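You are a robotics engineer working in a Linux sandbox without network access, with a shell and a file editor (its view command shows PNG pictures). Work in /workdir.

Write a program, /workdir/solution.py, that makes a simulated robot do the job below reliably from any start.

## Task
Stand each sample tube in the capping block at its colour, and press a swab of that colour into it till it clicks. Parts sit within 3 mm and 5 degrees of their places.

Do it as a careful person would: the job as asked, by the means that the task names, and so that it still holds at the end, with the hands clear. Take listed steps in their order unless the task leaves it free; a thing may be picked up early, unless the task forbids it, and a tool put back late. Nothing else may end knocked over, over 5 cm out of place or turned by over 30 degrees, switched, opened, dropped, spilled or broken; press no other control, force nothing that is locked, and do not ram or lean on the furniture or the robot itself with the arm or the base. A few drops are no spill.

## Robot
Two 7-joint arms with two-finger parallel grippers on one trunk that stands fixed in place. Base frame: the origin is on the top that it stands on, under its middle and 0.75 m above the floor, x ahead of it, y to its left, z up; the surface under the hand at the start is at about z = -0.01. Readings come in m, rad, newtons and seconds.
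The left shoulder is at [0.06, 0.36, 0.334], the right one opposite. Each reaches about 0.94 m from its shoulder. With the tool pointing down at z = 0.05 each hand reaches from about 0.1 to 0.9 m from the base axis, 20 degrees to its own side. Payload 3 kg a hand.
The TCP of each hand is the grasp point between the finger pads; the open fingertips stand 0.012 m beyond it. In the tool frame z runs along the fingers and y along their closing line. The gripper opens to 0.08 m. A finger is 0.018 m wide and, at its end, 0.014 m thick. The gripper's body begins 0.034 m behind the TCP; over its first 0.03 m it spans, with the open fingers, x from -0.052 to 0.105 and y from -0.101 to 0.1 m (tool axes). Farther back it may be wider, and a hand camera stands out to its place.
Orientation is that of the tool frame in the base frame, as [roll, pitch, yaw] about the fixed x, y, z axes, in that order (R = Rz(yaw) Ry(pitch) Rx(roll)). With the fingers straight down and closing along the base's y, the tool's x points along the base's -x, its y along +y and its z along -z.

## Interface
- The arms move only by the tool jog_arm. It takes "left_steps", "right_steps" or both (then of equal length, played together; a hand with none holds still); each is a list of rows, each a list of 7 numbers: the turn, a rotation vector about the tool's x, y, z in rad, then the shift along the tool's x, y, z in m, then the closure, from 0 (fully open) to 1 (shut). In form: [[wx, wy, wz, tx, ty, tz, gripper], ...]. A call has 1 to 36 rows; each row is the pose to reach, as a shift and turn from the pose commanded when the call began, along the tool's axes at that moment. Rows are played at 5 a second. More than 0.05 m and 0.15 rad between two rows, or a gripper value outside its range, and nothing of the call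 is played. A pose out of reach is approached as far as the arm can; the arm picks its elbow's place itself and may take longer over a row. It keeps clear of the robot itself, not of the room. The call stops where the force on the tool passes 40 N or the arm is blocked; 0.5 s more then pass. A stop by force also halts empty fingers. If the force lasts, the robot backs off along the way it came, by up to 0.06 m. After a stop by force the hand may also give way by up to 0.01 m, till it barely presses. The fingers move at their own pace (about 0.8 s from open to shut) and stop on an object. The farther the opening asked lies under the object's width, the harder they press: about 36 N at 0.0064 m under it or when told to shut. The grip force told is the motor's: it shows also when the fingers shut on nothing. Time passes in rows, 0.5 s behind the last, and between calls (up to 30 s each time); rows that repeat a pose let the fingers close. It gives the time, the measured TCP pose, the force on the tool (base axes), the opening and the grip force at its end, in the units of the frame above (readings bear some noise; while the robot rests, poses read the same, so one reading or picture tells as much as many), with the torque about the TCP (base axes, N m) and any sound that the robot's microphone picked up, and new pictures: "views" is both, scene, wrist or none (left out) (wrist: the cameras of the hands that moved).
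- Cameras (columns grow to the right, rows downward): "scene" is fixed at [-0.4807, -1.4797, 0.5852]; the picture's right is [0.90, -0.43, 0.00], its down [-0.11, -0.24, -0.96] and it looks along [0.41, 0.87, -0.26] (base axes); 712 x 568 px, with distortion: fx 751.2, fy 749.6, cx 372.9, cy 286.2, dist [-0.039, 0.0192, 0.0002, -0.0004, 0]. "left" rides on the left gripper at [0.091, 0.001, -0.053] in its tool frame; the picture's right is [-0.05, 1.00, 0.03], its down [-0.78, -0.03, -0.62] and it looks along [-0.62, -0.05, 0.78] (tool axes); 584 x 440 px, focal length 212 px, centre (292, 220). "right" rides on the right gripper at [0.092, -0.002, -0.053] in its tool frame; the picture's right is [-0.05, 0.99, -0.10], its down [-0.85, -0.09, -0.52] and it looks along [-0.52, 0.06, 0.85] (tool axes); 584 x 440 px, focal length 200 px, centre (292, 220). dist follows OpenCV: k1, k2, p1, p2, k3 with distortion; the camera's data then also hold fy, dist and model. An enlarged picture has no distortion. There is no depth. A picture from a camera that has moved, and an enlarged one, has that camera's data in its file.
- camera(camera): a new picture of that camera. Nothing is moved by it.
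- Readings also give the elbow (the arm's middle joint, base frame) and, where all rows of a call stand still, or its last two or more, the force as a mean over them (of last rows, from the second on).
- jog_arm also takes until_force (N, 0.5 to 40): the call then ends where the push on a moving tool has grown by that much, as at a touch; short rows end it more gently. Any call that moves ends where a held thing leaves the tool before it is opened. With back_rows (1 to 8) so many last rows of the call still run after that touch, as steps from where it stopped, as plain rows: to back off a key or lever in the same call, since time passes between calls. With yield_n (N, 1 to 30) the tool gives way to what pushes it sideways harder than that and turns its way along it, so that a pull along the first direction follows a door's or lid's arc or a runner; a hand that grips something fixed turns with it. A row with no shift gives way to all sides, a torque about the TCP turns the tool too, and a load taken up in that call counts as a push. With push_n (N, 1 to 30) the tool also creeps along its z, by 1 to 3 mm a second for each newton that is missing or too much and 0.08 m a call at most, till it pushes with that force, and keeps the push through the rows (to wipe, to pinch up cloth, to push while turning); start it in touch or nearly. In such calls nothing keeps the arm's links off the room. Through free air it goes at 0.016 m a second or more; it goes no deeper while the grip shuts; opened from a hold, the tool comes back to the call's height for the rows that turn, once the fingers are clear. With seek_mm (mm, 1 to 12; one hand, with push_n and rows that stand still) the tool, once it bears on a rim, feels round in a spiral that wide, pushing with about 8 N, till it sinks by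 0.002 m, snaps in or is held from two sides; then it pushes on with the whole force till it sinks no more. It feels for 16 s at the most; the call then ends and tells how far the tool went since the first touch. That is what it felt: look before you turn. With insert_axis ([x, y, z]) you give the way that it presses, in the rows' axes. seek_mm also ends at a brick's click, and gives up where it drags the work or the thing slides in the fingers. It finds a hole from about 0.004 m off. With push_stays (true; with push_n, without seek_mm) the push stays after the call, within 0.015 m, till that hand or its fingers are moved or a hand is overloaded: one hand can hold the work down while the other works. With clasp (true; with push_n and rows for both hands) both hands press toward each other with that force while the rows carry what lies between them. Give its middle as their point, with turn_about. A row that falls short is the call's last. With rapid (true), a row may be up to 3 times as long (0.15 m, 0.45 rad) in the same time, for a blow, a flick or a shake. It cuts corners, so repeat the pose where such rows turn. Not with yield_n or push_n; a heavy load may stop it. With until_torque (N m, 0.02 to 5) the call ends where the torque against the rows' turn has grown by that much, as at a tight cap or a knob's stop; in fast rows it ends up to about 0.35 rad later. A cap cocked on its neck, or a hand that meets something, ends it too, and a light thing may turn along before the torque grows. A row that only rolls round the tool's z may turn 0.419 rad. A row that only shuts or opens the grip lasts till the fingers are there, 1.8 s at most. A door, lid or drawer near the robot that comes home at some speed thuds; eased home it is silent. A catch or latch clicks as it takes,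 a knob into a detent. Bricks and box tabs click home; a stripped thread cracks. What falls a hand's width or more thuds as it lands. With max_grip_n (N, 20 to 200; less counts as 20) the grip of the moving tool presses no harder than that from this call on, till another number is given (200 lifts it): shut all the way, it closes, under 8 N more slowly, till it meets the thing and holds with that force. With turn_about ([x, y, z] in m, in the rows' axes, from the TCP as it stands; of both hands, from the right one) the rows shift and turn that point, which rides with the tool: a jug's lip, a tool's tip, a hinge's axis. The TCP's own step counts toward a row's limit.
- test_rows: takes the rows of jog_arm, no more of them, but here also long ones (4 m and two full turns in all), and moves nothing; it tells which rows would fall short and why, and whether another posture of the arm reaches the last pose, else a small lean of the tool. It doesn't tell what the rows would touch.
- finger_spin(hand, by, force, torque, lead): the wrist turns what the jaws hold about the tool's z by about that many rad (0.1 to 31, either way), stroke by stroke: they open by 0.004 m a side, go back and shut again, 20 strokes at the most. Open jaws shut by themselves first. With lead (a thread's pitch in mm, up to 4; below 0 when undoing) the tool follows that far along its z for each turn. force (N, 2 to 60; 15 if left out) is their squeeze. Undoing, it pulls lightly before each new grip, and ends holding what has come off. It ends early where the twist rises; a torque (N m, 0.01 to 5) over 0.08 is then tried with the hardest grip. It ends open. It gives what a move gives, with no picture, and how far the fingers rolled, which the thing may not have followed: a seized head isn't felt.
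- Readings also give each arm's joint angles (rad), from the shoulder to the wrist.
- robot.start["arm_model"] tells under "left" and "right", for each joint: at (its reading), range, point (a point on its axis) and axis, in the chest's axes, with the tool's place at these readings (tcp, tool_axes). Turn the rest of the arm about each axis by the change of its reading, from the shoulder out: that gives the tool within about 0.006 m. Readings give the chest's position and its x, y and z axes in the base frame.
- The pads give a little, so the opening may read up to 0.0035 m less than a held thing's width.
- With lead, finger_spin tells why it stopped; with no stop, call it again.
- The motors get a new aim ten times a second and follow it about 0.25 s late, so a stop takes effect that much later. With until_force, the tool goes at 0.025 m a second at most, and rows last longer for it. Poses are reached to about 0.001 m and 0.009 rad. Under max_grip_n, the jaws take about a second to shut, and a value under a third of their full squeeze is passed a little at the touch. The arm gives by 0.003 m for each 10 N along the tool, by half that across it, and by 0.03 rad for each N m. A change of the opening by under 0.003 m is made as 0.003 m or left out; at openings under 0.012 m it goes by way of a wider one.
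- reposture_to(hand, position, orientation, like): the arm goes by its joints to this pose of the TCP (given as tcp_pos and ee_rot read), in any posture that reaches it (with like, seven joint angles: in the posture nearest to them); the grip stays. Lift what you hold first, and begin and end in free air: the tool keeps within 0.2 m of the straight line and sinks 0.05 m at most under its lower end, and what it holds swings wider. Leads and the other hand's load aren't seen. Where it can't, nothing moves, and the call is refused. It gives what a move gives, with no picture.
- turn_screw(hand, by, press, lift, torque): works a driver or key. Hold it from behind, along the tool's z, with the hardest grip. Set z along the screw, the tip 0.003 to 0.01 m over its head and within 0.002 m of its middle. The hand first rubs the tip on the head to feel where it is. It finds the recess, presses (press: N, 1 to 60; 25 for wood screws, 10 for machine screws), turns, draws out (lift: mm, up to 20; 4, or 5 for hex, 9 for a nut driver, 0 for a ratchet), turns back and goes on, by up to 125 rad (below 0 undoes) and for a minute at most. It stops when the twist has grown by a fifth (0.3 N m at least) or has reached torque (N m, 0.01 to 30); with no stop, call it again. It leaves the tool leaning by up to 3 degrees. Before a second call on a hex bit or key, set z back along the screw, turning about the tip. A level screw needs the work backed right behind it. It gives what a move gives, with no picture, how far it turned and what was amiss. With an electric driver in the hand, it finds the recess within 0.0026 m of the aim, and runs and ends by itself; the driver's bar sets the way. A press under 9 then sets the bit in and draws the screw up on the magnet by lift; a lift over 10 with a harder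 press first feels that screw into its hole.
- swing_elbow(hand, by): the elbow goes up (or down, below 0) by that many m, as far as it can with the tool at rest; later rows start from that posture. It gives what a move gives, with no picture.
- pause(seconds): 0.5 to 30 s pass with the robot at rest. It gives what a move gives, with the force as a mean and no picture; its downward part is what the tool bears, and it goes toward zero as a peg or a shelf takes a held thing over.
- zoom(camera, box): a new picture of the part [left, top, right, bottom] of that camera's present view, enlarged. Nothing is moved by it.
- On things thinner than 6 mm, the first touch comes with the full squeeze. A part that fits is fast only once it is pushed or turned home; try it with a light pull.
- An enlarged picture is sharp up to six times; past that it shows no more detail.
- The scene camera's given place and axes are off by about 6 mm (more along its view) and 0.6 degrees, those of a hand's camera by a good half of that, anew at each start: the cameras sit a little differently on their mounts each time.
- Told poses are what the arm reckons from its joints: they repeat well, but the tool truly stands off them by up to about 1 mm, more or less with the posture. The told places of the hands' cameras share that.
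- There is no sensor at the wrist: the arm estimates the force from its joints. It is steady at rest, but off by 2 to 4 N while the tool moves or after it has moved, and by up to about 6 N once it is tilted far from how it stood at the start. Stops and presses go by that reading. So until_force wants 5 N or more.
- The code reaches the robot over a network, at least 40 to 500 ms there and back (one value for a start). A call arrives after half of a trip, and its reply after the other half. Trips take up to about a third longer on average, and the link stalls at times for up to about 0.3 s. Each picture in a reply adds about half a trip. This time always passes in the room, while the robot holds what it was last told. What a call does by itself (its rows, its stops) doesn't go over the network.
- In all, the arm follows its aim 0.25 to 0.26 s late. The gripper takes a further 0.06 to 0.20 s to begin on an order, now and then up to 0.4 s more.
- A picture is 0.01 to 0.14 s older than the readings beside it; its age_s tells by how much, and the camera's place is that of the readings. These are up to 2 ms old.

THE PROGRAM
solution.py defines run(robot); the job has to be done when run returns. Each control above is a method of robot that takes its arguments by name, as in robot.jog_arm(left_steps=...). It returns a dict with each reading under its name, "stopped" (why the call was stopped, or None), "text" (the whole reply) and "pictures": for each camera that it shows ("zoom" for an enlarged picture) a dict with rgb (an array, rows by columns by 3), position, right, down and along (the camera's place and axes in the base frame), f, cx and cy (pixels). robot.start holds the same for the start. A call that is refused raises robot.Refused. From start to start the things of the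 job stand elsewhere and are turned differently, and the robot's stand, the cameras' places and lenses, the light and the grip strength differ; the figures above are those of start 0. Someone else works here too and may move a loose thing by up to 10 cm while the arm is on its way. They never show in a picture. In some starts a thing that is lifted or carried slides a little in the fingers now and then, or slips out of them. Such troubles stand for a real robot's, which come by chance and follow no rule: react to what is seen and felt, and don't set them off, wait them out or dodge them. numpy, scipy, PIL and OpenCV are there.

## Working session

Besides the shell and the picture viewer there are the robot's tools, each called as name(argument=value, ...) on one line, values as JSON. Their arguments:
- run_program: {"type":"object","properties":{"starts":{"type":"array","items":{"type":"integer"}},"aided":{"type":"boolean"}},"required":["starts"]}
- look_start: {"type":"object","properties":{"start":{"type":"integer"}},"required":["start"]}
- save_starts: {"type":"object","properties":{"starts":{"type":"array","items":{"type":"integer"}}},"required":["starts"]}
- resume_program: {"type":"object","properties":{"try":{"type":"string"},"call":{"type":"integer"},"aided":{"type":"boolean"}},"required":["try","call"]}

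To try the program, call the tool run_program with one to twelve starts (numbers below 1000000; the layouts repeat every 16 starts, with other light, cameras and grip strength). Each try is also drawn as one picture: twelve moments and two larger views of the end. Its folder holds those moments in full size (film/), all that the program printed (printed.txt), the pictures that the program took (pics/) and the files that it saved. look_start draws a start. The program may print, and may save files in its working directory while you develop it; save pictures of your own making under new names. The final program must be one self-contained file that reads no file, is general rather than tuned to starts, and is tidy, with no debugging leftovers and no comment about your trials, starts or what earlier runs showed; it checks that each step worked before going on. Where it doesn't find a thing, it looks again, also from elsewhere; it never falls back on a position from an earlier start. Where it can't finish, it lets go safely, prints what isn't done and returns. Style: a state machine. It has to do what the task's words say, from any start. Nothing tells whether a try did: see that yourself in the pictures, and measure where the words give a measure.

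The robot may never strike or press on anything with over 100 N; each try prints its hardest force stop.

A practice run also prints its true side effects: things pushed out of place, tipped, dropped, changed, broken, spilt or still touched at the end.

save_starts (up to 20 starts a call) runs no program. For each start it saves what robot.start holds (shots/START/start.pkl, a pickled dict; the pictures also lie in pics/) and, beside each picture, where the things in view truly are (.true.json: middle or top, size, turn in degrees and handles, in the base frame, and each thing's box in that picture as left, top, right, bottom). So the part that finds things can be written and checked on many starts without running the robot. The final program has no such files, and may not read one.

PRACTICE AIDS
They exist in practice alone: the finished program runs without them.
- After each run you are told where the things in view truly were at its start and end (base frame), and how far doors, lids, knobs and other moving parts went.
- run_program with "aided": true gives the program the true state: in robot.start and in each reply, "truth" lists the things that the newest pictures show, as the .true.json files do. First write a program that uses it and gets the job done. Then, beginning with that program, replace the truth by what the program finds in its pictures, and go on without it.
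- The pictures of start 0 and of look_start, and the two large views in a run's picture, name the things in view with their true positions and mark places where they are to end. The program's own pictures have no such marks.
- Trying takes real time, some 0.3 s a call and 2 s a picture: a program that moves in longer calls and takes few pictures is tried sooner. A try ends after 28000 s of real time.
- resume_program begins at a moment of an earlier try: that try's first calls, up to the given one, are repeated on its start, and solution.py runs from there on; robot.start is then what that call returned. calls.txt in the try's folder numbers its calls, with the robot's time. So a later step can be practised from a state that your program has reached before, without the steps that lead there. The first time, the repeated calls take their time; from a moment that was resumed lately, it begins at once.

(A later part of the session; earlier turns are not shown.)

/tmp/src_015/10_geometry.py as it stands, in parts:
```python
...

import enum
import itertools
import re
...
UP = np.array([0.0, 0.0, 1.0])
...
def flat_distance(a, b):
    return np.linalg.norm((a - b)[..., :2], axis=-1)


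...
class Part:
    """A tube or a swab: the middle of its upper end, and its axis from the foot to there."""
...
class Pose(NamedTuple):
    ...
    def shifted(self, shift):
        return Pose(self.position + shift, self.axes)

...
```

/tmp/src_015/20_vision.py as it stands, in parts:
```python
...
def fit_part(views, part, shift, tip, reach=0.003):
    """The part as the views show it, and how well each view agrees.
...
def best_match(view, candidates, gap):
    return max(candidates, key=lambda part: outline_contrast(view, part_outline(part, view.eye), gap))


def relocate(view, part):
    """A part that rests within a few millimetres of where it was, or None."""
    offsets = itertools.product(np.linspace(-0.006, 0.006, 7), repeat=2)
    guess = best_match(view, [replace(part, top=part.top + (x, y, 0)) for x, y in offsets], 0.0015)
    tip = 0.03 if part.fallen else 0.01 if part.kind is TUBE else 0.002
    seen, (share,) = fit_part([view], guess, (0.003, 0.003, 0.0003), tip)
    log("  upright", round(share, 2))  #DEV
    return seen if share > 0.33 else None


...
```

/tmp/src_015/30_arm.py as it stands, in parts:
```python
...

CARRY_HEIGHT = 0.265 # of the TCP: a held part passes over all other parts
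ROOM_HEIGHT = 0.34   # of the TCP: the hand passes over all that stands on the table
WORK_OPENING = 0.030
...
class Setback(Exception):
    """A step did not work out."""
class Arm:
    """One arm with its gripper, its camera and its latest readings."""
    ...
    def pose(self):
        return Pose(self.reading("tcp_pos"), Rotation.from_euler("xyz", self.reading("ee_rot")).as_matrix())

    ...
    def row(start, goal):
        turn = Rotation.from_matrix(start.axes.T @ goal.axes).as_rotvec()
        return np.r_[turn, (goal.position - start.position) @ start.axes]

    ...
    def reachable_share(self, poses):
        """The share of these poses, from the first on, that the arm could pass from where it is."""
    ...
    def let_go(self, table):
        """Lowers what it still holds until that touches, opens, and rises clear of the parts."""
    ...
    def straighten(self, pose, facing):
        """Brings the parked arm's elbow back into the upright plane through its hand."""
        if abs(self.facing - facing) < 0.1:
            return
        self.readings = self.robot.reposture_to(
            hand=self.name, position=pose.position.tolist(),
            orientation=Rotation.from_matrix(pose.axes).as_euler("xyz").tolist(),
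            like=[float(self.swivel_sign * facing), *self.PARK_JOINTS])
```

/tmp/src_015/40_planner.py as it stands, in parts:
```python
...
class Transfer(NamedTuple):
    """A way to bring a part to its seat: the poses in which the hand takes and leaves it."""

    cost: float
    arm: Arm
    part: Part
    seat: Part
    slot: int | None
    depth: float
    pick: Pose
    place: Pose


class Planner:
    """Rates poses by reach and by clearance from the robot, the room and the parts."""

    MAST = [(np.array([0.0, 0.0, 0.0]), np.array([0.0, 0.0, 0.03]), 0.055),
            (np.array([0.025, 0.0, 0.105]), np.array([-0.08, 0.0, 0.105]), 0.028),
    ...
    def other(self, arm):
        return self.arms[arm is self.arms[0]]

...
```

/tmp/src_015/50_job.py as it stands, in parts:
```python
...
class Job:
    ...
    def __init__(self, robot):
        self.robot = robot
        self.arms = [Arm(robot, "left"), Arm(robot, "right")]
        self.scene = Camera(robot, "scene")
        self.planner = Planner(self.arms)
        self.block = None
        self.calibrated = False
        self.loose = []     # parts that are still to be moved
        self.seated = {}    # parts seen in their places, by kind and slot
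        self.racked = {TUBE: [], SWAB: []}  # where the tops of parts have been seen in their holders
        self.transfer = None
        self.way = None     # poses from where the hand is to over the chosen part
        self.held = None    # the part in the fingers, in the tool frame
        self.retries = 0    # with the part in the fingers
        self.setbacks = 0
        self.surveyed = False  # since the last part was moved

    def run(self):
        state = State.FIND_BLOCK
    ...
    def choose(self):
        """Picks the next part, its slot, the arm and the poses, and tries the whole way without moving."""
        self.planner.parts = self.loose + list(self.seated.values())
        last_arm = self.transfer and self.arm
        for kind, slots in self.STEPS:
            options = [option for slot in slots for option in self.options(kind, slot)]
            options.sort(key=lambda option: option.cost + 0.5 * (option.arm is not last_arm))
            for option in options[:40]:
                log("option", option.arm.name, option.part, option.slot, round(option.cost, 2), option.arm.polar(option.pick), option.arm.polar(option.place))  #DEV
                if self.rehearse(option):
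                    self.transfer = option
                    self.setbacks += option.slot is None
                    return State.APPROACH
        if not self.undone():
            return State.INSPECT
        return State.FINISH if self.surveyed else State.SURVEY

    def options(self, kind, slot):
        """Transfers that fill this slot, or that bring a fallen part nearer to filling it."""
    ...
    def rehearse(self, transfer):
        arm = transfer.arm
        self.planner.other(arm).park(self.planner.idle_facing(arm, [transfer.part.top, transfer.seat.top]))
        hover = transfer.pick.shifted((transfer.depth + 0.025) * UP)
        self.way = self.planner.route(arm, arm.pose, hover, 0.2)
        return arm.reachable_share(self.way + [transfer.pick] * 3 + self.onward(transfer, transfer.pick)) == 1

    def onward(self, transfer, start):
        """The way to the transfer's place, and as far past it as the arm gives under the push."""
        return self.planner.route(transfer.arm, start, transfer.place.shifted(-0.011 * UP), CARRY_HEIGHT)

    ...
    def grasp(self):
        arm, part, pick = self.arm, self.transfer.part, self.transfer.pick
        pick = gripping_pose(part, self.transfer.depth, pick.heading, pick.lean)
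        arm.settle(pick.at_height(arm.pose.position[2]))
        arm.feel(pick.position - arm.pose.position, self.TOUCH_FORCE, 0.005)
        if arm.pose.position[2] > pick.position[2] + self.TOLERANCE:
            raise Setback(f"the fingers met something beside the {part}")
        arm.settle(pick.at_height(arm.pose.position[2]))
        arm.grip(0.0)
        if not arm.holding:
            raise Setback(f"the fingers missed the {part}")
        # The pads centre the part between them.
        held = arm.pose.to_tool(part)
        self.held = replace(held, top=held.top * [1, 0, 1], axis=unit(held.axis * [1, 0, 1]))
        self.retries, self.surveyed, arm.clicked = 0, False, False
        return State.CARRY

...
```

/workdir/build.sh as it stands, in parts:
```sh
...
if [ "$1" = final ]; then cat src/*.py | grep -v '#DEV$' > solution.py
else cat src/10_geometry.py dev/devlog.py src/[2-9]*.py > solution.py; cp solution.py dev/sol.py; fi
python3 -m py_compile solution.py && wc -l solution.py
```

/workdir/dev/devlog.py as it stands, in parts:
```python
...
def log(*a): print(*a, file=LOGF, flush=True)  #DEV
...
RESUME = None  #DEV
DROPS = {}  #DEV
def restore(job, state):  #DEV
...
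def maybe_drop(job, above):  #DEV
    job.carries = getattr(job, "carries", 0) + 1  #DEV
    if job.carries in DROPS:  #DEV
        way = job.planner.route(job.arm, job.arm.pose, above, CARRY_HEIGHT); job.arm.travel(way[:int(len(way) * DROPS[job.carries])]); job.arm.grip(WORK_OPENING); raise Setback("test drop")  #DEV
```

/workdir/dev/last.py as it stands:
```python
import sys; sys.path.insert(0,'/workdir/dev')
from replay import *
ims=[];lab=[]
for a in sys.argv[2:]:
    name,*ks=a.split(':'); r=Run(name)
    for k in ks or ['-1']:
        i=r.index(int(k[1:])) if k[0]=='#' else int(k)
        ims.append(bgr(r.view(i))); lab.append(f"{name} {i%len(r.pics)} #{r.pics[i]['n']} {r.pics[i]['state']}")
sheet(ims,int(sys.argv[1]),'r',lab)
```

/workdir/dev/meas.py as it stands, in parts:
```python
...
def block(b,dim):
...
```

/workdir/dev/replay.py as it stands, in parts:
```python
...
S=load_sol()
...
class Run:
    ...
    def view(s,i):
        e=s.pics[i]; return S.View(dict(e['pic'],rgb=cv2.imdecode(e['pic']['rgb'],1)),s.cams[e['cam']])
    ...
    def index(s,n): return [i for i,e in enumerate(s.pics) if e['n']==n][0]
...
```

```bash
cd /workdir && python3 dev/stats.py 016; grep -n "SETBACK" -B12 -A14 runs/016_start27/log.txt | sed -E 's/ q \[[^]]*\]//' | cut -c1-260; tail -12 runs/016_start13/log.txt | cut -c1-400
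```

```text
== 016_start10 surveys 1 options 12 maxcost 7.11 loose [1.4 1.5 0.9] approach [1.1 1.2 1. ] held [1.2 1.  1. ] tube [0.8 0.6 0.6] check [1.  0.9 0.9] min held share [0.74, 0.78] min upright [0.71, 0.71] min stick [0.88, 0.99] 
   pu-0.0 pu24.0 pu0.4 pu0.1 pu-0.0 pu23.8 pu0.5 pu0.1 pl1.0F pr0.1T pl1.9F pr0.5T pl1.4F pr0.2T pl1.5F pr0.1T pl1.7F pr0.5T pl1.4F pr0.2T
== 016_start12 surveys 1 options 12 maxcost 5.01 loose [1.4 1.1 0.6] approach [1.  1.2 0.5] held [1.3 1.6 1.3] tube [0.8 1.  0.2] check [0.9 1.1 0.5] min held share [0.7, 0.74] min upright [0.55, 0.81] min stick [0.99, 0.99] 
   pu-0.3 pu0.0 pu-0.3 pu-0.5 pu-0.3 pu-0.5 pl0.5F pr-0.7T pl0.8T pr0.4T pl2.4F pr0.7T pl1.5F pr0.1T pl0.7F pr-0.7T pl1.6F pr0.2T
== 016_start13 surveys 1 options 12 maxcost 5.58 loose [1.2 1.8 2.1] approach [0.6 1.6 2. ] held [1.1 1.6 1.7] tube [0.6 0.8 0.4] check [0.9 0.7 0.6] min held share [0.78, 0.83] min upright [0.76, 0.76] min stick [1.0, 1.0] 
   pu0.1 pu-0.4 pu0.1 pu0.7 pu0.8 pu1.1 pl1.0F pr-0.3T pl1.8F pr0.6T pl1.5F pr0.3T pl1.4F pr0.2T pl1.2F pr-0.1T pl0.9F pr0.1T
== 016_start14 surveys 1 options 16 maxcost 5.01 loose [0.9 0.7 0.7] approach [1.1 1.5 0.6] held [0.7 1.7 1.5] tube [0.6 1.  0.3] check [0.5 1.3 0.3] min held share [0.7, 0.7] min upright [0.67, 0.71] min stick [0.99, 0.99] 
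   pu0.1 pu23.7 pu-0.1 pu0.4 pu-0.0 pu23.7 pu-0.1 pu0.3 pl0.9F pr0.1T pl1.8F pr0.6T pl0.2F pr-1.1T pl1.0F pr-0.3T pl0.8F pr-0.3T pl1.1F pr-0.3T
== 016_start15 surveys 1 options 13 maxcost 7.31 loose [1.3 1.2 1.3] approach [0.9 0.9 1.3] held [0.9 1.1 1.2] tube [0.7 0.4 1. ] check [0.9 0.8 0.9] min held share [0.74, 0.81] min upright [0.67, 0.71] min stick [0.99, 0.99] 
   pu-0.0 pu0.3 pu-0.3 pu-0.0 pu-0.4 pu0.2 pl1.3F pr-0.1T pl1.1F pr-0.3T pl1.7F pr-0.1T pl1.3F pr-0.2T pl2.4F pr0.8T pl1.3F pr-0.0T
== 016_start19 surveys 1 options 12 maxcost 6.11 loose [1.6 0.3 0.7] approach [1.1 0.6 0.7] held [1.4 2.1 1.9] tube [1.3 1.  0.8] check [1.  1.1 0.8] min held share [0.83, 0.83] min upright [0.72, 0.74] min stick [0.99, 0.99] 
   pu-0.4 pu-0.0 pu-0.2 pu-0.4 pu-0.2 pu-0.4 pl1.5F pr0.0T pl0.8F pr-0.3T pl1.5F pr0.4T pl0.6F pr-0.4T pl1.7F pr0.3T pl2.9F pr1.6T
== 016_start22 surveys 1 options 12 maxcost 6.53 loose [0.6 1.  1.2] approach [0.9 0.9 0.5] held [1.7 1.3 2.1] tube [0.6 0.6 0.4] check [1.3 1.1 0.5] min held share [0.83, 0.86] min upright [0.76, 0.76] min stick [0.99, 0.99] 
   pu-0.8 pu-0.6 pu-0.8 pu-0.4 pu-0.8 pu23.4 pu-0.2 pl1.0F pr-0.4T pl1.3F pr-0.1T pl0.7F pr-0.5T pl1.1F pr-0.5T pl1.0F pr-0.3T pl2.7F pr1.2T
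== 016_start27 surveys 1 options 12 maxcost 9.12 loose [1.2 1.2 1.5] approach [0.8 0.7 1.3] held [1.  1.3 1.5] tube [0.6 0.5 0.7] check [0.8 0.7 0.9] min held share [0.57, 0.65] min upright [0.21, 0.68] min stick [0.99, 0.99] 
   pu-0.2 pu0.6 pu0.1 pu24.2 pu0.7 pu0.5 pu-0.3 pl1.1F pr-0.2T pl0.9F pr-0.5T pl2.3F pr0.7T pl1.5F pr-0.0T pl3.0F pr1.7T pl1.8F pr0.5T
   ['324'] SETBACK THREAD_SWAB the green tube is not to be seen in the block
548-  # 320 jog_arm right 577.7 [0.2833, -0.3048, 0.2643] F [-2.0, -0.5, 0.9] w 0.0179 26.5 {} []
549-STATE THREAD_SWAB 44.9
550-  # 321 zoom {'camera': 'right', 'box': [199, 234, 363, 358]}
551-  held share 0.65
552-  stick 1.0 12 0.0986
553-held [ 3.7556 -0.2384 -7.2726] [ 0.4855  0.     -0.8743] change [-0.0573 -0.2384 -0.2875] 1.0 ERR [ 0.4 -0.5  0.5] tilt 1.0/0
554-  # 322 jog_arm right 579.1 [0.2846, -0.305, 0.2645] F [-2.7, -2.3, 1.0] w 0.0179 26.7 {} []
555-  # 323 jog_arm right 585.0 [0.2848, -0.3047, 0.1375] F [-2.5, -2.0, 1.5] w 0.0179 26.8 {'until_force': 7.0} []
556-  # 324 zoom {'camera': 'right', 'box': [201, 238, 361, 358]}
557-  held share 0.65
558-held [ 3.4237 -0.1241 -6.7475] [ 0.4855  0.     -0.8743] change [-0.3319  0.1143  0.5252] 0.0 ERR [-0.2 -0.6  0.1] tilt 0.3/1
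559-  upright 0.21
560:SETBACK THREAD_SWAB the green tube is not to be seen in the block
561-STATE RECOVER 45.2
562-STATE CARRY 45.8
563-  # 326 jog_arm right 588.4 [0.2847, -0.3051, 0.1659] F [-1.9, -2.3, -0.5] w 0.0177 26.5 {} []
564-  # 327 jog_arm right 590.1 [0.2841, -0.3049, 0.2652] F [-2.1, -1.8, 0.9] w 0.0177 26.7 {} []
565-STATE THREAD_SWAB 45.8
566-  # 328 zoom {'camera': 'right', 'box': [198, 232, 364, 357]}
567-  held share 0.65
568-  stick 0.99 11 0.0942
569-held [ 3.1261  0.2318 -6.3299] [ 0.4848 -0.0001 -0.8747] change [-0.2977  0.3559  0.4175] 0.05 ERR [ 0.3 -0.6  0.3] tilt 0.3/1
570-  # 329 jog_arm right 596.5 [0.2832, -0.3053, 0.1376] F [-3.2, -2.1, 1.4] w 0.0177 27.3 {'until_force': 7.0} []
571-  # 330 zoom {'camera': 'right', 'box': [204, 238, 360, 356]}
572-  held share 0.57
573-held [ 3.6448  0.1995 -7.3418] [ 0.4847 -0.0001 -0.8747] change [ 0.5187 -0.0323 -1.0118] 0.0 ERR [-0.7 -0.9  0.8] tilt 0.2/1
574-  upright 0.69
  # 410 zoom {'camera': 'right', 'box': [159, 147, 275, 235]}
  upright 1.0
  # 411 zoom {'camera': 'right', 'box': [124, 148, 241, 236]}
  upright 0.86
STATE FINISH 66.1
  # 413 jog_arm left 794.4 [0.3376, 0.4732, 0.7525] q [0.572, -0.483, -0.471, 1.274, -0.288, 2.281, 0.34] F [-0.2, -2.8, 3.6] w 0.0298 0.1 {} []
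  # 414 swing_elbow left 796.0 [0.3376, 0.4725, 0.7522] q [0.325, -0.436, -0.37, 1.283, -0.204, 2.255, 0.239] F [0.0, -0.3, 1.4] w 0.0298 0.1 {'hand': 'left', 'by': 0.1} [('left hand out of reach, approached as far as the arm can', 'row 1')]
  drift 0.064
  # 416 jog_arm right 803.4 [0.2755, -0.1529, 0.7496] q [1.363, -0.431, -0.316, 1.306, -0.168, 2.238, 0.211] F [1.0, 0.0, 1.0] w 0.0298 0.1 {} []
  # 417 swing_elbow right 804.6 [0.2756, -0.1528, 0.7495] q [1.363, -0.431, -0.316, 1.306, -0.168, 2.238, 0.211] F [1.0, 0.1, 0.7] w 0.0298 0.1 {'hand': 'right', 'by': 0.1} [('right hand out of reach, approached as far as the arm can', 'row 1')]
  drift 0.056
  # 418 reposture_to right 806.7 [0.2766, -0.1525, 0.7496] q [0.747, -0.387, 0.009, 1.306, 0.003, 2.222, -0.009] F [1.3, -0.4, 0.8] w 0.0298 0.0 {'hand': 'right', 'position': [0.27667036857634064, -0.15261001155485485, 0.75], 'orientation': [-3.141592653589793, 0.0, -2.378306059954925], 'like': [0.7632865936348685, -0.47, 0.0, 1.39, 0.0, 2.22, 0.0]} []
```

View /workdir/runs/016_start13/film.png

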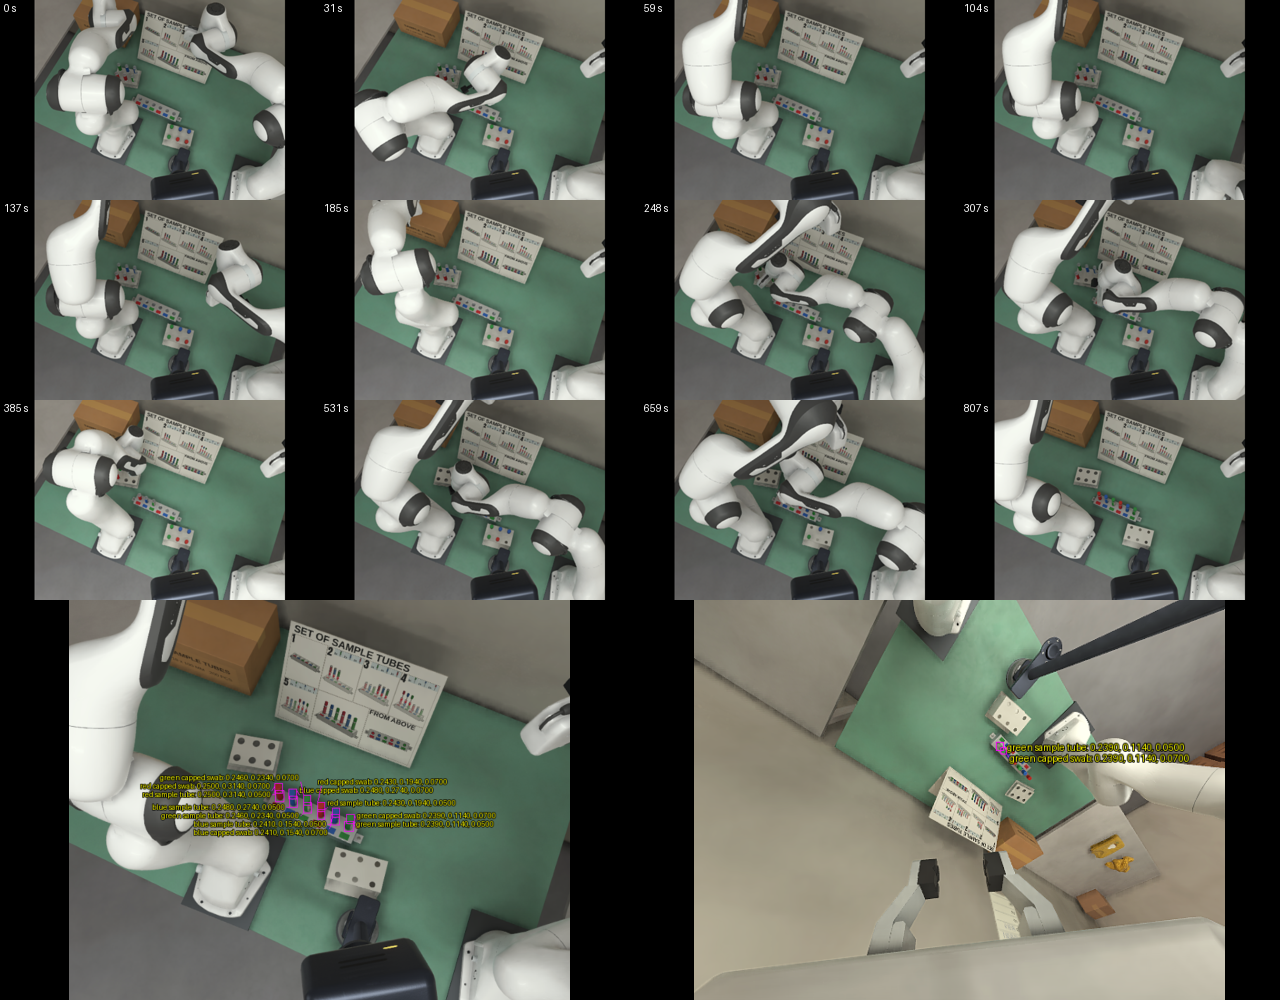

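```bash
cd /workdir && python3 dev/last.py 2 016_start27:#324 016_start27:#330 && cat dev/replay.py
```

```text
"""helpers to look at a logged run offline"""
import pickle, cv2, numpy as np, sys, os, importlib.util
np.set_printoptions(precision=4, suppress=True, linewidth=200)
def load_sol():
    cwd=os.getcwd(); os.chdir('/tmp')
    spec=importlib.util.spec_from_file_location('sol','/workdir/dev/sol.py'); m=importlib.util.module_from_spec(spec); sys.modules['sol']=m; spec.loader.exec_module(m); os.chdir(cwd)
    m.log=lambda *a: None
    return m
S=load_sol()
class Cam:
    def __init__(s,turn,shift): s.turn,s.shift=turn,shift
    def correct(s,e): S.Camera.correct(s,e)
class Run:
    def __init__(s,name):
        import glob
        s.dir=(glob.glob(f"/workdir/runs/{name}")+glob.glob(f"/workdir/runs/{name}*"))[0]
        s.L=pickle.load(open(s.dir+'/log.pkl','rb')); s.pics=s.L['pics']; ex=s.L['extra']
        s.cams={n:Cam(*ex[n][:2]) if n in ex else Cam(np.eye(3),np.zeros(3)) for n in ('left','right','scene')}
        bl=[ex[n][2] for n in ('left','right') if n in ex]
        s.block=S.Block(np.mean([b[0] for b in bl],0),np.mean([b[1] for b in bl]),bl[0][2]) if bl else None
    def view(s,i):
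        e=s.pics[i]; return S.View(dict(e['pic'],rgb=cv2.imdecode(e['pic']['rgb'],1)),s.cams[e['cam']])
    def pose(s,i):
        e=s.pics[i]; c=e['cam']; return S.Pose(np.array(e['last'][c+'_tcp_pos']),S.Rotation.from_euler('xyz',e['last'][c+'_ee_rot']).as_matrix())
    def index(s,n): return [i for i,e in enumerate(s.pics) if e['n']==n][0]
    def list(s):
        print(' | '.join(f"{i} #{p['n']} {p['cam'][0]} {p['state']} {round(p['pic']['f'])}" for i,p in enumerate(s.pics)))
def bgr(v): return np.ascontiguousarray(v.rgb.astype(np.uint8)[...,::-1])
def sheet(ims,cols,out,labels=None):
    h,w=ims[0].shape[:2]; k=min(1.0,1750/(w*cols)); w,h=int(w*k),int(h*k)
    ims=[cv2.resize(i,(w,h),interpolation=cv2.INTER_AREA) for i in ims]
    for i,l in zip(ims,labels or []): cv2.putText(i,str(l),(3,14),0,0.5,(0,255,255),1)
    while len(ims)%cols: ims.append(ims[0]*0)
    cv2.imwrite(f'/workdir/pics/{out}.png',np.vstack([np.hstack(ims[k:k+cols]) for k in range(0,len(ims),cols)]))
if __name__=='__main__':
    r=Run(sys.argv[1])
    if len(sys.argv)==2: r.list()
    else:
        ids=[r.index(int(a[1:])) if a[0]=='#' else int(a) for a in sys.argv[3:]]
        sheet([bgr(r.view(i)) for i in ids],int(sys.argv[2]),'r',[f"{i} #{r.pics[i]['n']} {r.pics[i]['state']}" for i in ids])
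```

View /workdir/pics/r.png

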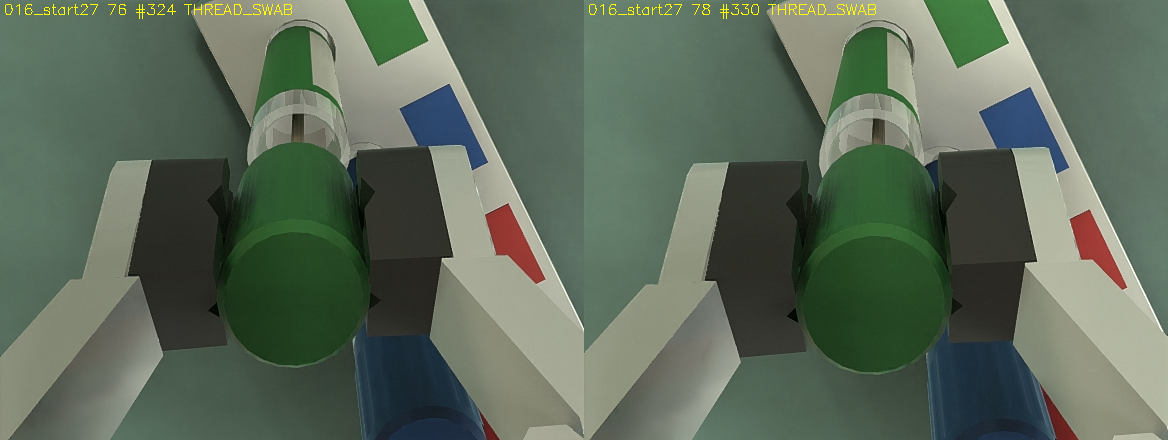

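```bash
cd /workdir && cat > /tmp/t.py <<'E'
import sys; sys.path.insert(0,'/workdir/dev')
from replay import *
import itertools
from dataclasses import replace
r=Run('016_start27'); 
sn=[s for s in r.L['extra']['snaps'] if s['n']<=324][-1]
p=[p for k,s,p in sn['seated'] if k=='tube' and s==5][0]
tube=S.Part(S.TUBE,p[1],np.array(p[2]),np.array(p[3]))
for n in (324,330):
    v=r.view(r.index(n))
    g=S.best_match(v,[replace(tube,top=tube.top+(x,y,0)) for x,y in itertools.product(np.linspace(-.006,.006,7),repeat=2)],0.0015)
    print(n,(g.top-tube.top)*1e3)
    for q in (g,tube):
        s,sh=S.fit_part([v],q,(0.003,0.003,0.0003),0.01); print('  ',(s.top-tube.top)*1e3,sh)
E
python3 /tmp/t.py
```

```text
324 [4. 6. 0.]
   [1.5586 2.2922 0.0067] [0.21428571428571427]
   [-0.3787 -0.4857 -0.0115] [0.6666666666666666]
330 [-2. -4.  0.]
   [-0.4044 -0.6892  0.0008] [0.6904761904761905]
   [-0.4031 -0.6827 -0.0134] [0.6904761904761905]
```

```bash
cd /workdir && python3 - <<'E'
import sys; sys.path.insert(0,'dev'); from ed import *
sub('20_vision.py','''    seen, (share,) = fit_part([view], guess, (0.003, 0.003, 0.0003), tip)
    log("  upright"''','''    fits = [fit_part([view], start, (0.003, 0.003, 0.0003), tip) for start in (part, guess)]
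    seen, (share,) = max(fits, key=lambda fit: fit[1])
    log("  upright"''')
sub('30_arm.py','''        self.readings = self.robot.reposture_to(
            hand=self.name, position=pose.position.tolist(),
            orientation=Rotation.from_matrix(pose.axes).as_euler("xyz").tolist(),
            like=[float(self.swivel_sign * facing), *self.PARK_JOINTS])
''','''        with contextlib.suppress(self.robot.Refused):
            self.readings = self.robot.reposture_to(
                hand=self.name, position=pose.position.tolist(),
                orientation=Rotation.from_matrix(pose.axes).as_euler("xyz").tolist(),
                like=[float(self.swivel_sign * facing), *self.PARK_JOINTS])
''')
sub('30_arm.py','''"""Brings the parked arm's elbow back into the upright plane through its hand."""''','''"""Brings the parked arm's elbow back into the upright plane through its hand, if it can."""''')
sub('30_arm.py','CARRY_HEIGHT = 0.265 # of','CARRY_HEIGHT = 0.265  # of')
sub('30_arm.py','ROOM_HEIGHT = 0.34   # of','ROOM_HEIGHT = 0.34    # of')
sub('10_geometry.py','import enum\n','import contextlib\nimport enum\n')
sub('50_job.py','''        self.setbacks = 0
''','''        self.setbacks = 0
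        self.failed = []    # transfers that did not work out
''')
sub('50_job.py','''            options.sort(key=lambda option: option.cost + 0.5 * (option.arm is not last_arm))
''','''            options.sort(key=lambda option: option.cost + 0.5 * (option.arm is not last_arm)
                         + 4 * sum(option.likeness(old) for old in self.failed))
''')
sub('40_planner.py','''    pick: Pose
    place: Pose
''','''    pick: Pose
    place: Pose

    def likeness(self, other):
        """From 0 to 1: how much both take the same part in the same way."""
        same = self.arm is other.arm and flat_distance(self.part.top, other.part.top) < 0.01
        return same / (1 + np.linalg.norm(Arm.row(self.pick, other.pick)[:3]))
''')
sub('50_job.py','''        self.held = None
        for arm in self.arms:
            arm.let_go(self.block.table)
''','''        self.held = None
        if self.transfer:
            self.failed.append(self.transfer)
        for arm in self.arms:
            arm.let_go(self.block.table)
''')
sub('50_job.py','raise Setback(f"the fingers met something beside the {part}")','raise Setback(f"the fingers did not get down round the {part}")')
sub('50_job.py','''        return arm.reachable_share(self.way + [transfer.pick] * 3 + self.onward(transfer, transfer.pick)) == 1
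''','''        lowest = transfer.pick.shifted(-0.006 * UP)
        return arm.reachable_share(self.way + [lowest] * 3 + self.onward(transfer, transfer.pick)) == 1
''')
sub('dev/devlog.py','''    if job.carries in DROPS:  #DEV
''','''    if DROPS.pop("random", None):  #DEV
        g = np.random.default_rng(int(job.robot.start["pictures"]["scene"]["rgb"].sum())); DROPS.update({int(g.integers(1, 7)): g.uniform(0.15, 0.95), int(g.integers(9, 14)): g.uniform(0.15, 1.0)}); log("DROPS", DROPS)  #DEV
    if job.carries in DROPS:  #DEV
''')
sub('dev/devlog.py','DROPS = {}  #DEV','DROPS = {"random": 1}  #DEV')
E
./build.sh dev
```

```text
1794 solution.py
```

run_program(starts=[0,2,3,5,7,12], aided=true)

```text
start 0: the program ran to its end; ended at 863 s after 503 calls; force stops 0; side effects: none; picture: runs/017_start0/film.png
truly, at the start (base frame, m): red sample tube middle [0.335, -0.315, 0.046], turned 54.0 degrees; blue sample tube middle [0.333, -0.271, 0.046], turned 4.0 degrees; green sample tube middle [0.283, -0.317, 0.046], turned -173.0 degrees; red sample tube middle [0.281, -0.273, 0.046], turned 66.0 degrees; blue sample tube middle [0.336, -0.359, 0.046], turned -13.0 degrees; green sample tube middle [0.284, -0.361, 0.046], turned -88.0 degrees; red capped swab middle [0.125, 0.171, 0.062], turned -128.0 degrees; blue capped swab middle [0.192, 0.155, 0.062], turned -128.0 degrees; green capped swab middle [0.105, 0.21, 0.062], turned 116.0 degrees; red capped swab middle [0.171, 0.195, 0.062], turned -152.0 degrees; blue capped swab middle [0.145, 0.132, 0.062], turned 82.0 degrees; green capped swab middle [0.151, 0.234, 0.062], turned 57.0 degrees; leaflet middle [0.622, -0.048, 0.123], turned -90.0 degrees; taped carton of sample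 tubes middle [0.616, 0.389, 0.07], turned -92.0 degrees; white tube holder middle [0.309, -0.316, 0.004], turned -88.0 degrees
truly, at the end (base frame, m): red sample tube middle [0.23, -0.115, 0.046], turned 53.0 degrees; blue sample tube middle [0.229, -0.035, 0.046], turned 5.0 degrees; green sample tube middle [0.229, -0.075, 0.046], turned 176.0 degrees; red sample tube middle [0.229, 0.005, 0.046], turned 76.0 degrees; blue sample tube middle [0.23, -0.155, 0.046], turned -53.0 degrees; green sample tube middle [0.23, -0.196, 0.046], turned -89.0 degrees; red capped swab middle [0.229, 0.005, 0.066], turned -150.0 degrees; blue capped swab middle [0.23, -0.155, 0.066], turned -151.0 degrees; green capped swab middle [0.216, 0.057, -0.001], turned 65.0 degrees; red capped swab middle [0.23, -0.115, 0.066], turned -175.0 degrees; blue capped swab middle [0.229, -0.035, 0.066], turned 62.0 degrees; green capped swab middle [0.229, -0.075, 0.066], turned 37.0 degrees
CARRY: test drop
STAND_TUBE: the blue tube has turned in the fingers
CARRY: test drop
GRASP: the fingers did not get down round the green swab
Not done: green swab in hole 6

start 2: the program ran to its end; ended at 3908 s after 1863 calls; force stops 0; side effects: none; picture: runs/017_start2/film.png
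truly, at the start (base frame, m): red sample tube middle [0.435, 0.464, 0.046], turned 80.0 degrees; blue sample tube middle [0.397, 0.499, 0.046], turned 175.0 degrees; green sample tube middle [0.374, 0.4, 0.046], turned 171.0 degrees; red sample tube middle [0.404, 0.432, 0.046], turned -74.0 degrees; blue sample tube middle [0.367, 0.467, 0.046], turned 0.0 degrees; green sample tube middle [0.336, 0.436, 0.046], turned -31.0 degrees; red capped swab middle [0.181, 0.066, 0.062], turned 156.0 degrees; blue capped swab middle [0.146, -0.03, 0.062], turned 53.0 degrees; green capped swab middle [0.113, 0.01, 0.062], turned 48.0 degrees; red capped swab middle [0.18, -0.002, 0.062], turned 43.0 degrees; blue capped swab middle [0.147, 0.038, 0.062], turned -141.0 degrees; green capped swab middle [0.214, 0.026, 0.062], turned 84.0 degrees; leaflet middle [0.557, 0.075, 0.123], turned -135.0 degrees; white tube holder middle [0.385, 0.45, 0.004], turned -133.0 degrees
truly, at the end (base frame, m): red sample tube middle [0.257, 0.238, -0.001], turned -57.0 degrees; blue sample tube middle [0.349, 0.249, 0.046], turned 125.0 degrees; green sample tube middle [0.324, 0.372, -0.001], turned 46.0 degrees; red sample tube middle [0.378, 0.277, 0.046], turned -103.0 degrees; blue sample tube middle [0.367, 0.468, 0.046], turned 0.0 degrees; green sample tube middle [0.319, 0.222, 0.046], turned 166.0 degrees; red capped swab middle [0.181, 0.066, 0.062], turned 156.0 degrees; blue capped swab middle [0.146, -0.03, 0.062], turned 53.0 degrees; green capped swab middle [0.113, 0.01, 0.062], turned 48.0 degrees; red capped swab middle [0.18, -0.002, 0.062], turned 43.0 degrees; blue capped swab middle [0.147, 0.038, 0.062], turned -141.0 degrees; green capped swab middle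 [0.214, 0.026, 0.062], turned 84.0 degrees
 tube met something on its way down
STAND_TUBE: the green tube met something on its way down
STAND_TUBE: the green tube met something on its way down
STAND_TUBE: the green tube met something on its way down
STAND_TUBE: the green tube met something on its way down
STAND_TUBE: the green tube met something on its way down
STAND_TUBE: the green tube met something on its way down
STAND_TUBE: the green tube met something on its way down
STAND_TUBE: the green tube met something on its way down
STAND_TUBE: the green tube met something on its way down
STAND_TUBE: the green tube met something on its way down
STAND_TUBE: the green tube met something on its way down
STAND_TUBE: the green tube met something on its way down
STAND_TUBE: the green tube met something on its way down
STAND_TUBE: the green tube met something on its way down
STAND_TUBE: the green tube met something on its way down
STAND_TUBE: the green tube met something on its way down
STAND_TUBE: the green tube met something on its way down
STAND_TUBE: the green tube met something on its way down
STAND_TUBE: the green tube met something on its way down
STAND_TUBE: the green tube met something on its way down
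STAND_TUBE: the green tube met something on its way down
STAND_TUBE: the green tube met something on its way down
STAND_TUBE: the green tube met something on its way down
STAND_TUBE: the green tube met something on its way down
STAND_TUBE: the green tube met something on its way down
STAND_TUBE: the green tube met something on its way down
STAND_TUBE: the green tube met something on its way down
STAND_TUBE: the green tube met something on its way down
STAND_TUBE: the green tube met something on its way down
STAND_TUBE: the green tube met something on its way down
STAND_TUBE: the green tube met something on its way down
STAND_TUBE: the green tube met something on its way down
STAND_TUBE: the green tube met something on its way down
STAND_TUBE: the green tube met something on its way down
STAND_TUBE: the green tube met something on its way down
STAND_TUBE: the green tube met something on its way down
STAND_TUBE: the green tube met something on its way down
STAND_TUBE: the green tube met something on its way down
STAND_TUBE: the green tube met something on its way down
APPROACH: the red tube is not where it was
Not done: red tube in hole 4, blue tube in hole 5, green tube in hole 6, red swab in hole 1, blue swab in hole 2, green swab in hole 3, red swab in hole 4, blue swab in hole 5, green swab in hole 6

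start 3: the program ran to its end; ended at 828 s after 509 calls; force stops 0; side effects: none; picture: runs/017_start3/film.png
truly, at the start (base frame, m): red sample tube middle [0.319, -0.288, 0.055], turned 48.0 degrees; blue sample tube middle [0.267, -0.285, 0.055], turned 24.0 degrees; green sample tube middle [0.27, -0.241, 0.055], turned 118.0 degrees; red sample tube middle [0.322, -0.244, 0.055], turned 7.0 degrees; blue sample tube middle [0.272, -0.197, 0.055], turned -136.0 degrees; green sample tube middle [0.324, -0.2, 0.055], turned 105.0 degrees; red capped swab middle [0.279, 0.259, 0.071], turned 14.0 degrees; blue capped swab middle [0.232, 0.185, 0.071], turned 166.0 degrees; green capped swab middle [0.235, 0.287, 0.071], turned 112.0 degrees; red capped swab middle [0.255, 0.222, 0.071], turned -48.0 degrees; blue capped swab middle [0.212, 0.25, 0.071], turned -167.0 degrees; green capped swab middle [0.188, 0.213, 0.071], turned 57.0 degrees; leaflet middle [0.568, -0.102, 0.132], turned -88.0 degrees; white tube holder middle [0.296, -0.242, 0.013], turned 87.0 degrees; taped carton of sample tubes middle [0.508, 0.448, 0.079], turned -73.0 degrees
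truly, at the end (base frame, m): red sample tube middle [0.159, 0.084, 0.055], turned 47.0 degrees; blue sample tube middle [0.16, 0.045, 0.055], turned 23.0 degrees; green sample tube middle [0.161, 0.005, 0.055], turned 126.0 degrees; red sample tube middle [0.163, -0.036, 0.055], turned 7.0 degrees; blue sample tube middle [0.163, -0.076, 0.055], turned -144.0 degrees; green sample tube middle [0.164, -0.116, 0.055], turned 96.0 degrees; red capped swab middle [0.159, 0.084, 0.076], turned 34.0 degrees; blue capped swab middle [0.162, -0.077, 0.076], turned 156.0 degrees; green capped swab middle [0.274, 0.445, 0.008], turned 10.0 degrees; red capped swab middle [0.162, -0.036, 0.076], turned -58.0 degrees; blue capped swab middle [0.16, 0.045, 0.076], turned 171.0 degrees; green capped swab middle [0.161, 0.005, 0.076], turned 58.0 degrees
CARRY: test drop
CARRY: stopped in row 7 (right hand): the held thing left the tool; the commanded pose is now the measured one
CARRY: test drop
Not done: green swab in hole 6

start 5: the program ran to its end; ended at 922 s after 518 calls; force stops 0; side effects: none; picture: runs/017_start5/film.png
truly, at the start (base frame, m): red sample tube middle [0.54, 0.294, 0.051], turned 81.0 degrees; blue sample tube middle [0.532, 0.346, 0.051], turned 161.0 degrees; green sample tube middle [0.496, 0.288, 0.051], turned -44.0 degrees; red sample tube middle [0.488, 0.339, 0.051], turned -173.0 degrees; blue sample tube middle [0.453, 0.281, 0.051], turned 123.0 degrees; green sample tube middle [0.445, 0.332, 0.051], turned 95.0 degrees; red capped swab middle [0.204, 0.011, 0.067], turned -146.0 degrees; blue capped swab middle [0.269, -0.008, 0.067], turned 152.0 degrees; green capped swab middle [0.233, -0.033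, 0.067], turned 48.0 degrees; red capped swab middle [0.277, 0.06, 0.067], turned 0.0 degrees; blue capped swab middle [0.241, 0.035, 0.067], turned 80.0 degrees; green capped swab middle [0.306, 0.016, 0.067], turned 35.0 degrees; leaflet middle [0.57, -0.003, 0.128], turned -140.0 degrees; white tube holder middle [0.492, 0.313, 0.009], turned -171.0 degrees; taped carton of sample tubes middle [0.859, 0.291, 0.075], turned -132.0 degrees; white swab holder middle [0.255, 0.014, 0.046], turned -146.0 degrees
truly, at the end (base frame, m): red sample tube middle [0.369, 0.294, 0.051], turned 83.0 degrees; blue sample tube middle [0.26, 0.177, 0.051], turned 120.0 degrees; green sample tube middle [0.314, 0.235, 0.051], turned -35.0 degrees; red sample tube middle [0.287, 0.207, 0.051], turned -163.0 degrees; blue sample tube middle [0.342, 0.264, 0.051], turned 133.0 degrees; green sample tube middle [0.233, 0.147, 0.051], turned 94.0 degrees; red capped swab middle [0.287, 0.207, 0.071], turned -143.0 degrees; blue capped swab middle [0.26, 0.177, 0.071], turned 162.0 degrees; green capped swab middle [0.314, 0.235, 0.071], turned 48.0 degrees; red capped swab middle [0.369, 0.294, 0.071], turned -1.0 degrees; blue capped swab middle [0.342, 0.263, 0.071], turned 81.0 degrees; green capped swab middle [0.233, 0.147, 0.071], turned 43.0 degrees
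CARRY: test drop
CARRY: test drop
Done: all tubes stand at their colours, and all swabs have clicked.

start 7: the program ran to its end; ended at 886 s after 480 calls; force stops 0; side effects: none; picture: runs/017_start7/film.png
truly, at the start (base frame, m): red sample tube middle [0.309, 0.31, 0.05], turned 134.0 degrees; blue sample tube middle [0.257, 0.307, 0.05], turned 128.0 degrees; green sample tube middle [0.312, 0.266, 0.05], turned -82.0 degrees; red sample tube middle [0.262, 0.219, 0.05], turned 117.0 degrees; blue sample tube middle [0.314, 0.222, 0.05], turned 140.0 degrees; green sample tube middle [0.26, 0.263, 0.05], turned 110.0 degrees; red capped swab middle [0.251, -0.244, 0.066], turned -134.0 degrees; blue capped swab middle [0.236, -0.33, 0.066], turned -27.0 degrees; green capped swab middle [0.287, -0.34, 0.066], turned -128.0 degrees; red capped swab middle [0.243, -0.287, 0.066], turned 17.0 degrees; blue capped swab middle [0.294, -0.296, 0.066], turned 124.0 degrees; green capped swab middle [0.302, -0.253, 0.066], turned -176.0 degrees; leaflet middle [0.553, 0.022, 0.127], turned -97.0 degrees; taped carton of sample tubes middle [0.634, 0.443, 0.074], turned -97.0 degrees; white tube holder middle [0.286, 0.265, 0.008], turned -87.0 degrees; white swab holder middle [0.269, -0.292, 0.045], turned -100.0 degrees
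truly, at the end (base frame, m): red sample tube middle [0.207, -0.028, 0.05], turned 155.0 degrees; blue sample tube middle [0.204, -0.068, 0.05], turned 137.0 degrees; green sample tube middle [0.21, 0.012, 0.05], turned -83.0 degrees; red sample tube middle [0.216, 0.092, 0.05], turned 117.0 degrees; blue sample tube middle [0.213, 0.052, 0.05], turned 140.0 degrees; green sample tube middle [0.202, -0.108, 0.05], turned 101.0 degrees; red capped swab middle [0.216, 0.092, 0.07], turned -125.0 degrees; blue capped swab middle [0.204, -0.068, 0.07], turned -28.0 degrees; green capped swab middle [0.201, -0.108, 0.07], turned -126.0 degrees; red capped swab middle [0.203, -0.24, 0.004], turned 54.0 degrees; blue capped swab middle [0.213, 0.052, 0.07], turned 131.0 degrees; green capped swab middle [0.21, 0.012, 0.07], turned -174.0 degrees
CARRY: test drop
CARRY: test drop
Not done: red swab in hole 4

start 12: the program ran to its end; ended at 927 s after 558 calls; force stops 0; side effects: none; picture: runs/017_start12/film.png
truly, at the start (base frame, m): red sample tube middle [0.368, 0.26, 0.047], turned -33.0 degrees; blue sample tube middle [0.345, 0.345, 0.047], turned -43.0 degrees; green sample tube middle [0.356, 0.302, 0.047], turned 93.0 degrees; red sample tube middle [0.317, 0.246, 0.047], turned 65.0 degrees; blue sample tube middle [0.295, 0.331, 0.047], turned 104.0 degrees; green sample tube middle [0.306, 0.289, 0.047], turned -22.0 degrees; red capped swab middle [0.067, -0.206, 0.063], turned -123.0 degrees; blue capped swab middle [0.111, -0.234, 0.063], turned -123.0 degrees; green capped swab middle [0.116, -0.132, 0.063], turned -123.0 degrees; red capped swab middle [0.135, -0.198, 0.063], turned -123.0 degrees; blue capped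 swab middle [0.092, -0.169, 0.063], turned -123.0 degrees; green capped swab middle [0.159, -0.161, 0.063], turned -123.0 degrees; leaflet middle [0.588, 0.017, 0.123], turned -101.0 degrees; white tube holder middle [0.331, 0.296, 0.005], turned -75.0 degrees; taped carton of sample tubes middle [0.592, 0.53, 0.071], turned -83.0 degrees
truly, at the end (base frame, m): red sample tube middle [0.227, 0.17, 0.047], turned -24.0 degrees; blue sample tube middle [0.224, 0.008, 0.047], turned -45.0 degrees; green sample tube middle [0.224, -0.031, 0.047], turned 34.0 degrees; red sample tube middle [0.226, 0.048, 0.047], turned 65.0 degrees; blue sample tube middle [0.227, 0.128, 0.047], turned 104.0 degrees; green sample tube middle [0.226, 0.089, 0.047], turned -22.0 degrees; red capped swab middle [0.226, 0.048, 0.067], turned -144.0 degrees; blue capped swab middle [0.224, 0.008, 0.067], turned -113.0 degrees; green capped swab middle [0.224, -0.031, 0.067], turned -103.0 degrees; red capped swab middle [0.227, 0.17, 0.067], turned 174.0 degrees; blue capped swab middle [0.227, 0.129, 0.067], turned -94.0 degrees; green capped swab middle [0.226, 0.089, 0.067], turned -103.0 degrees
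CARRY: test drop
CARRY: test drop
Done: all tubes stand at their colours, and all swabs have clicked.
```

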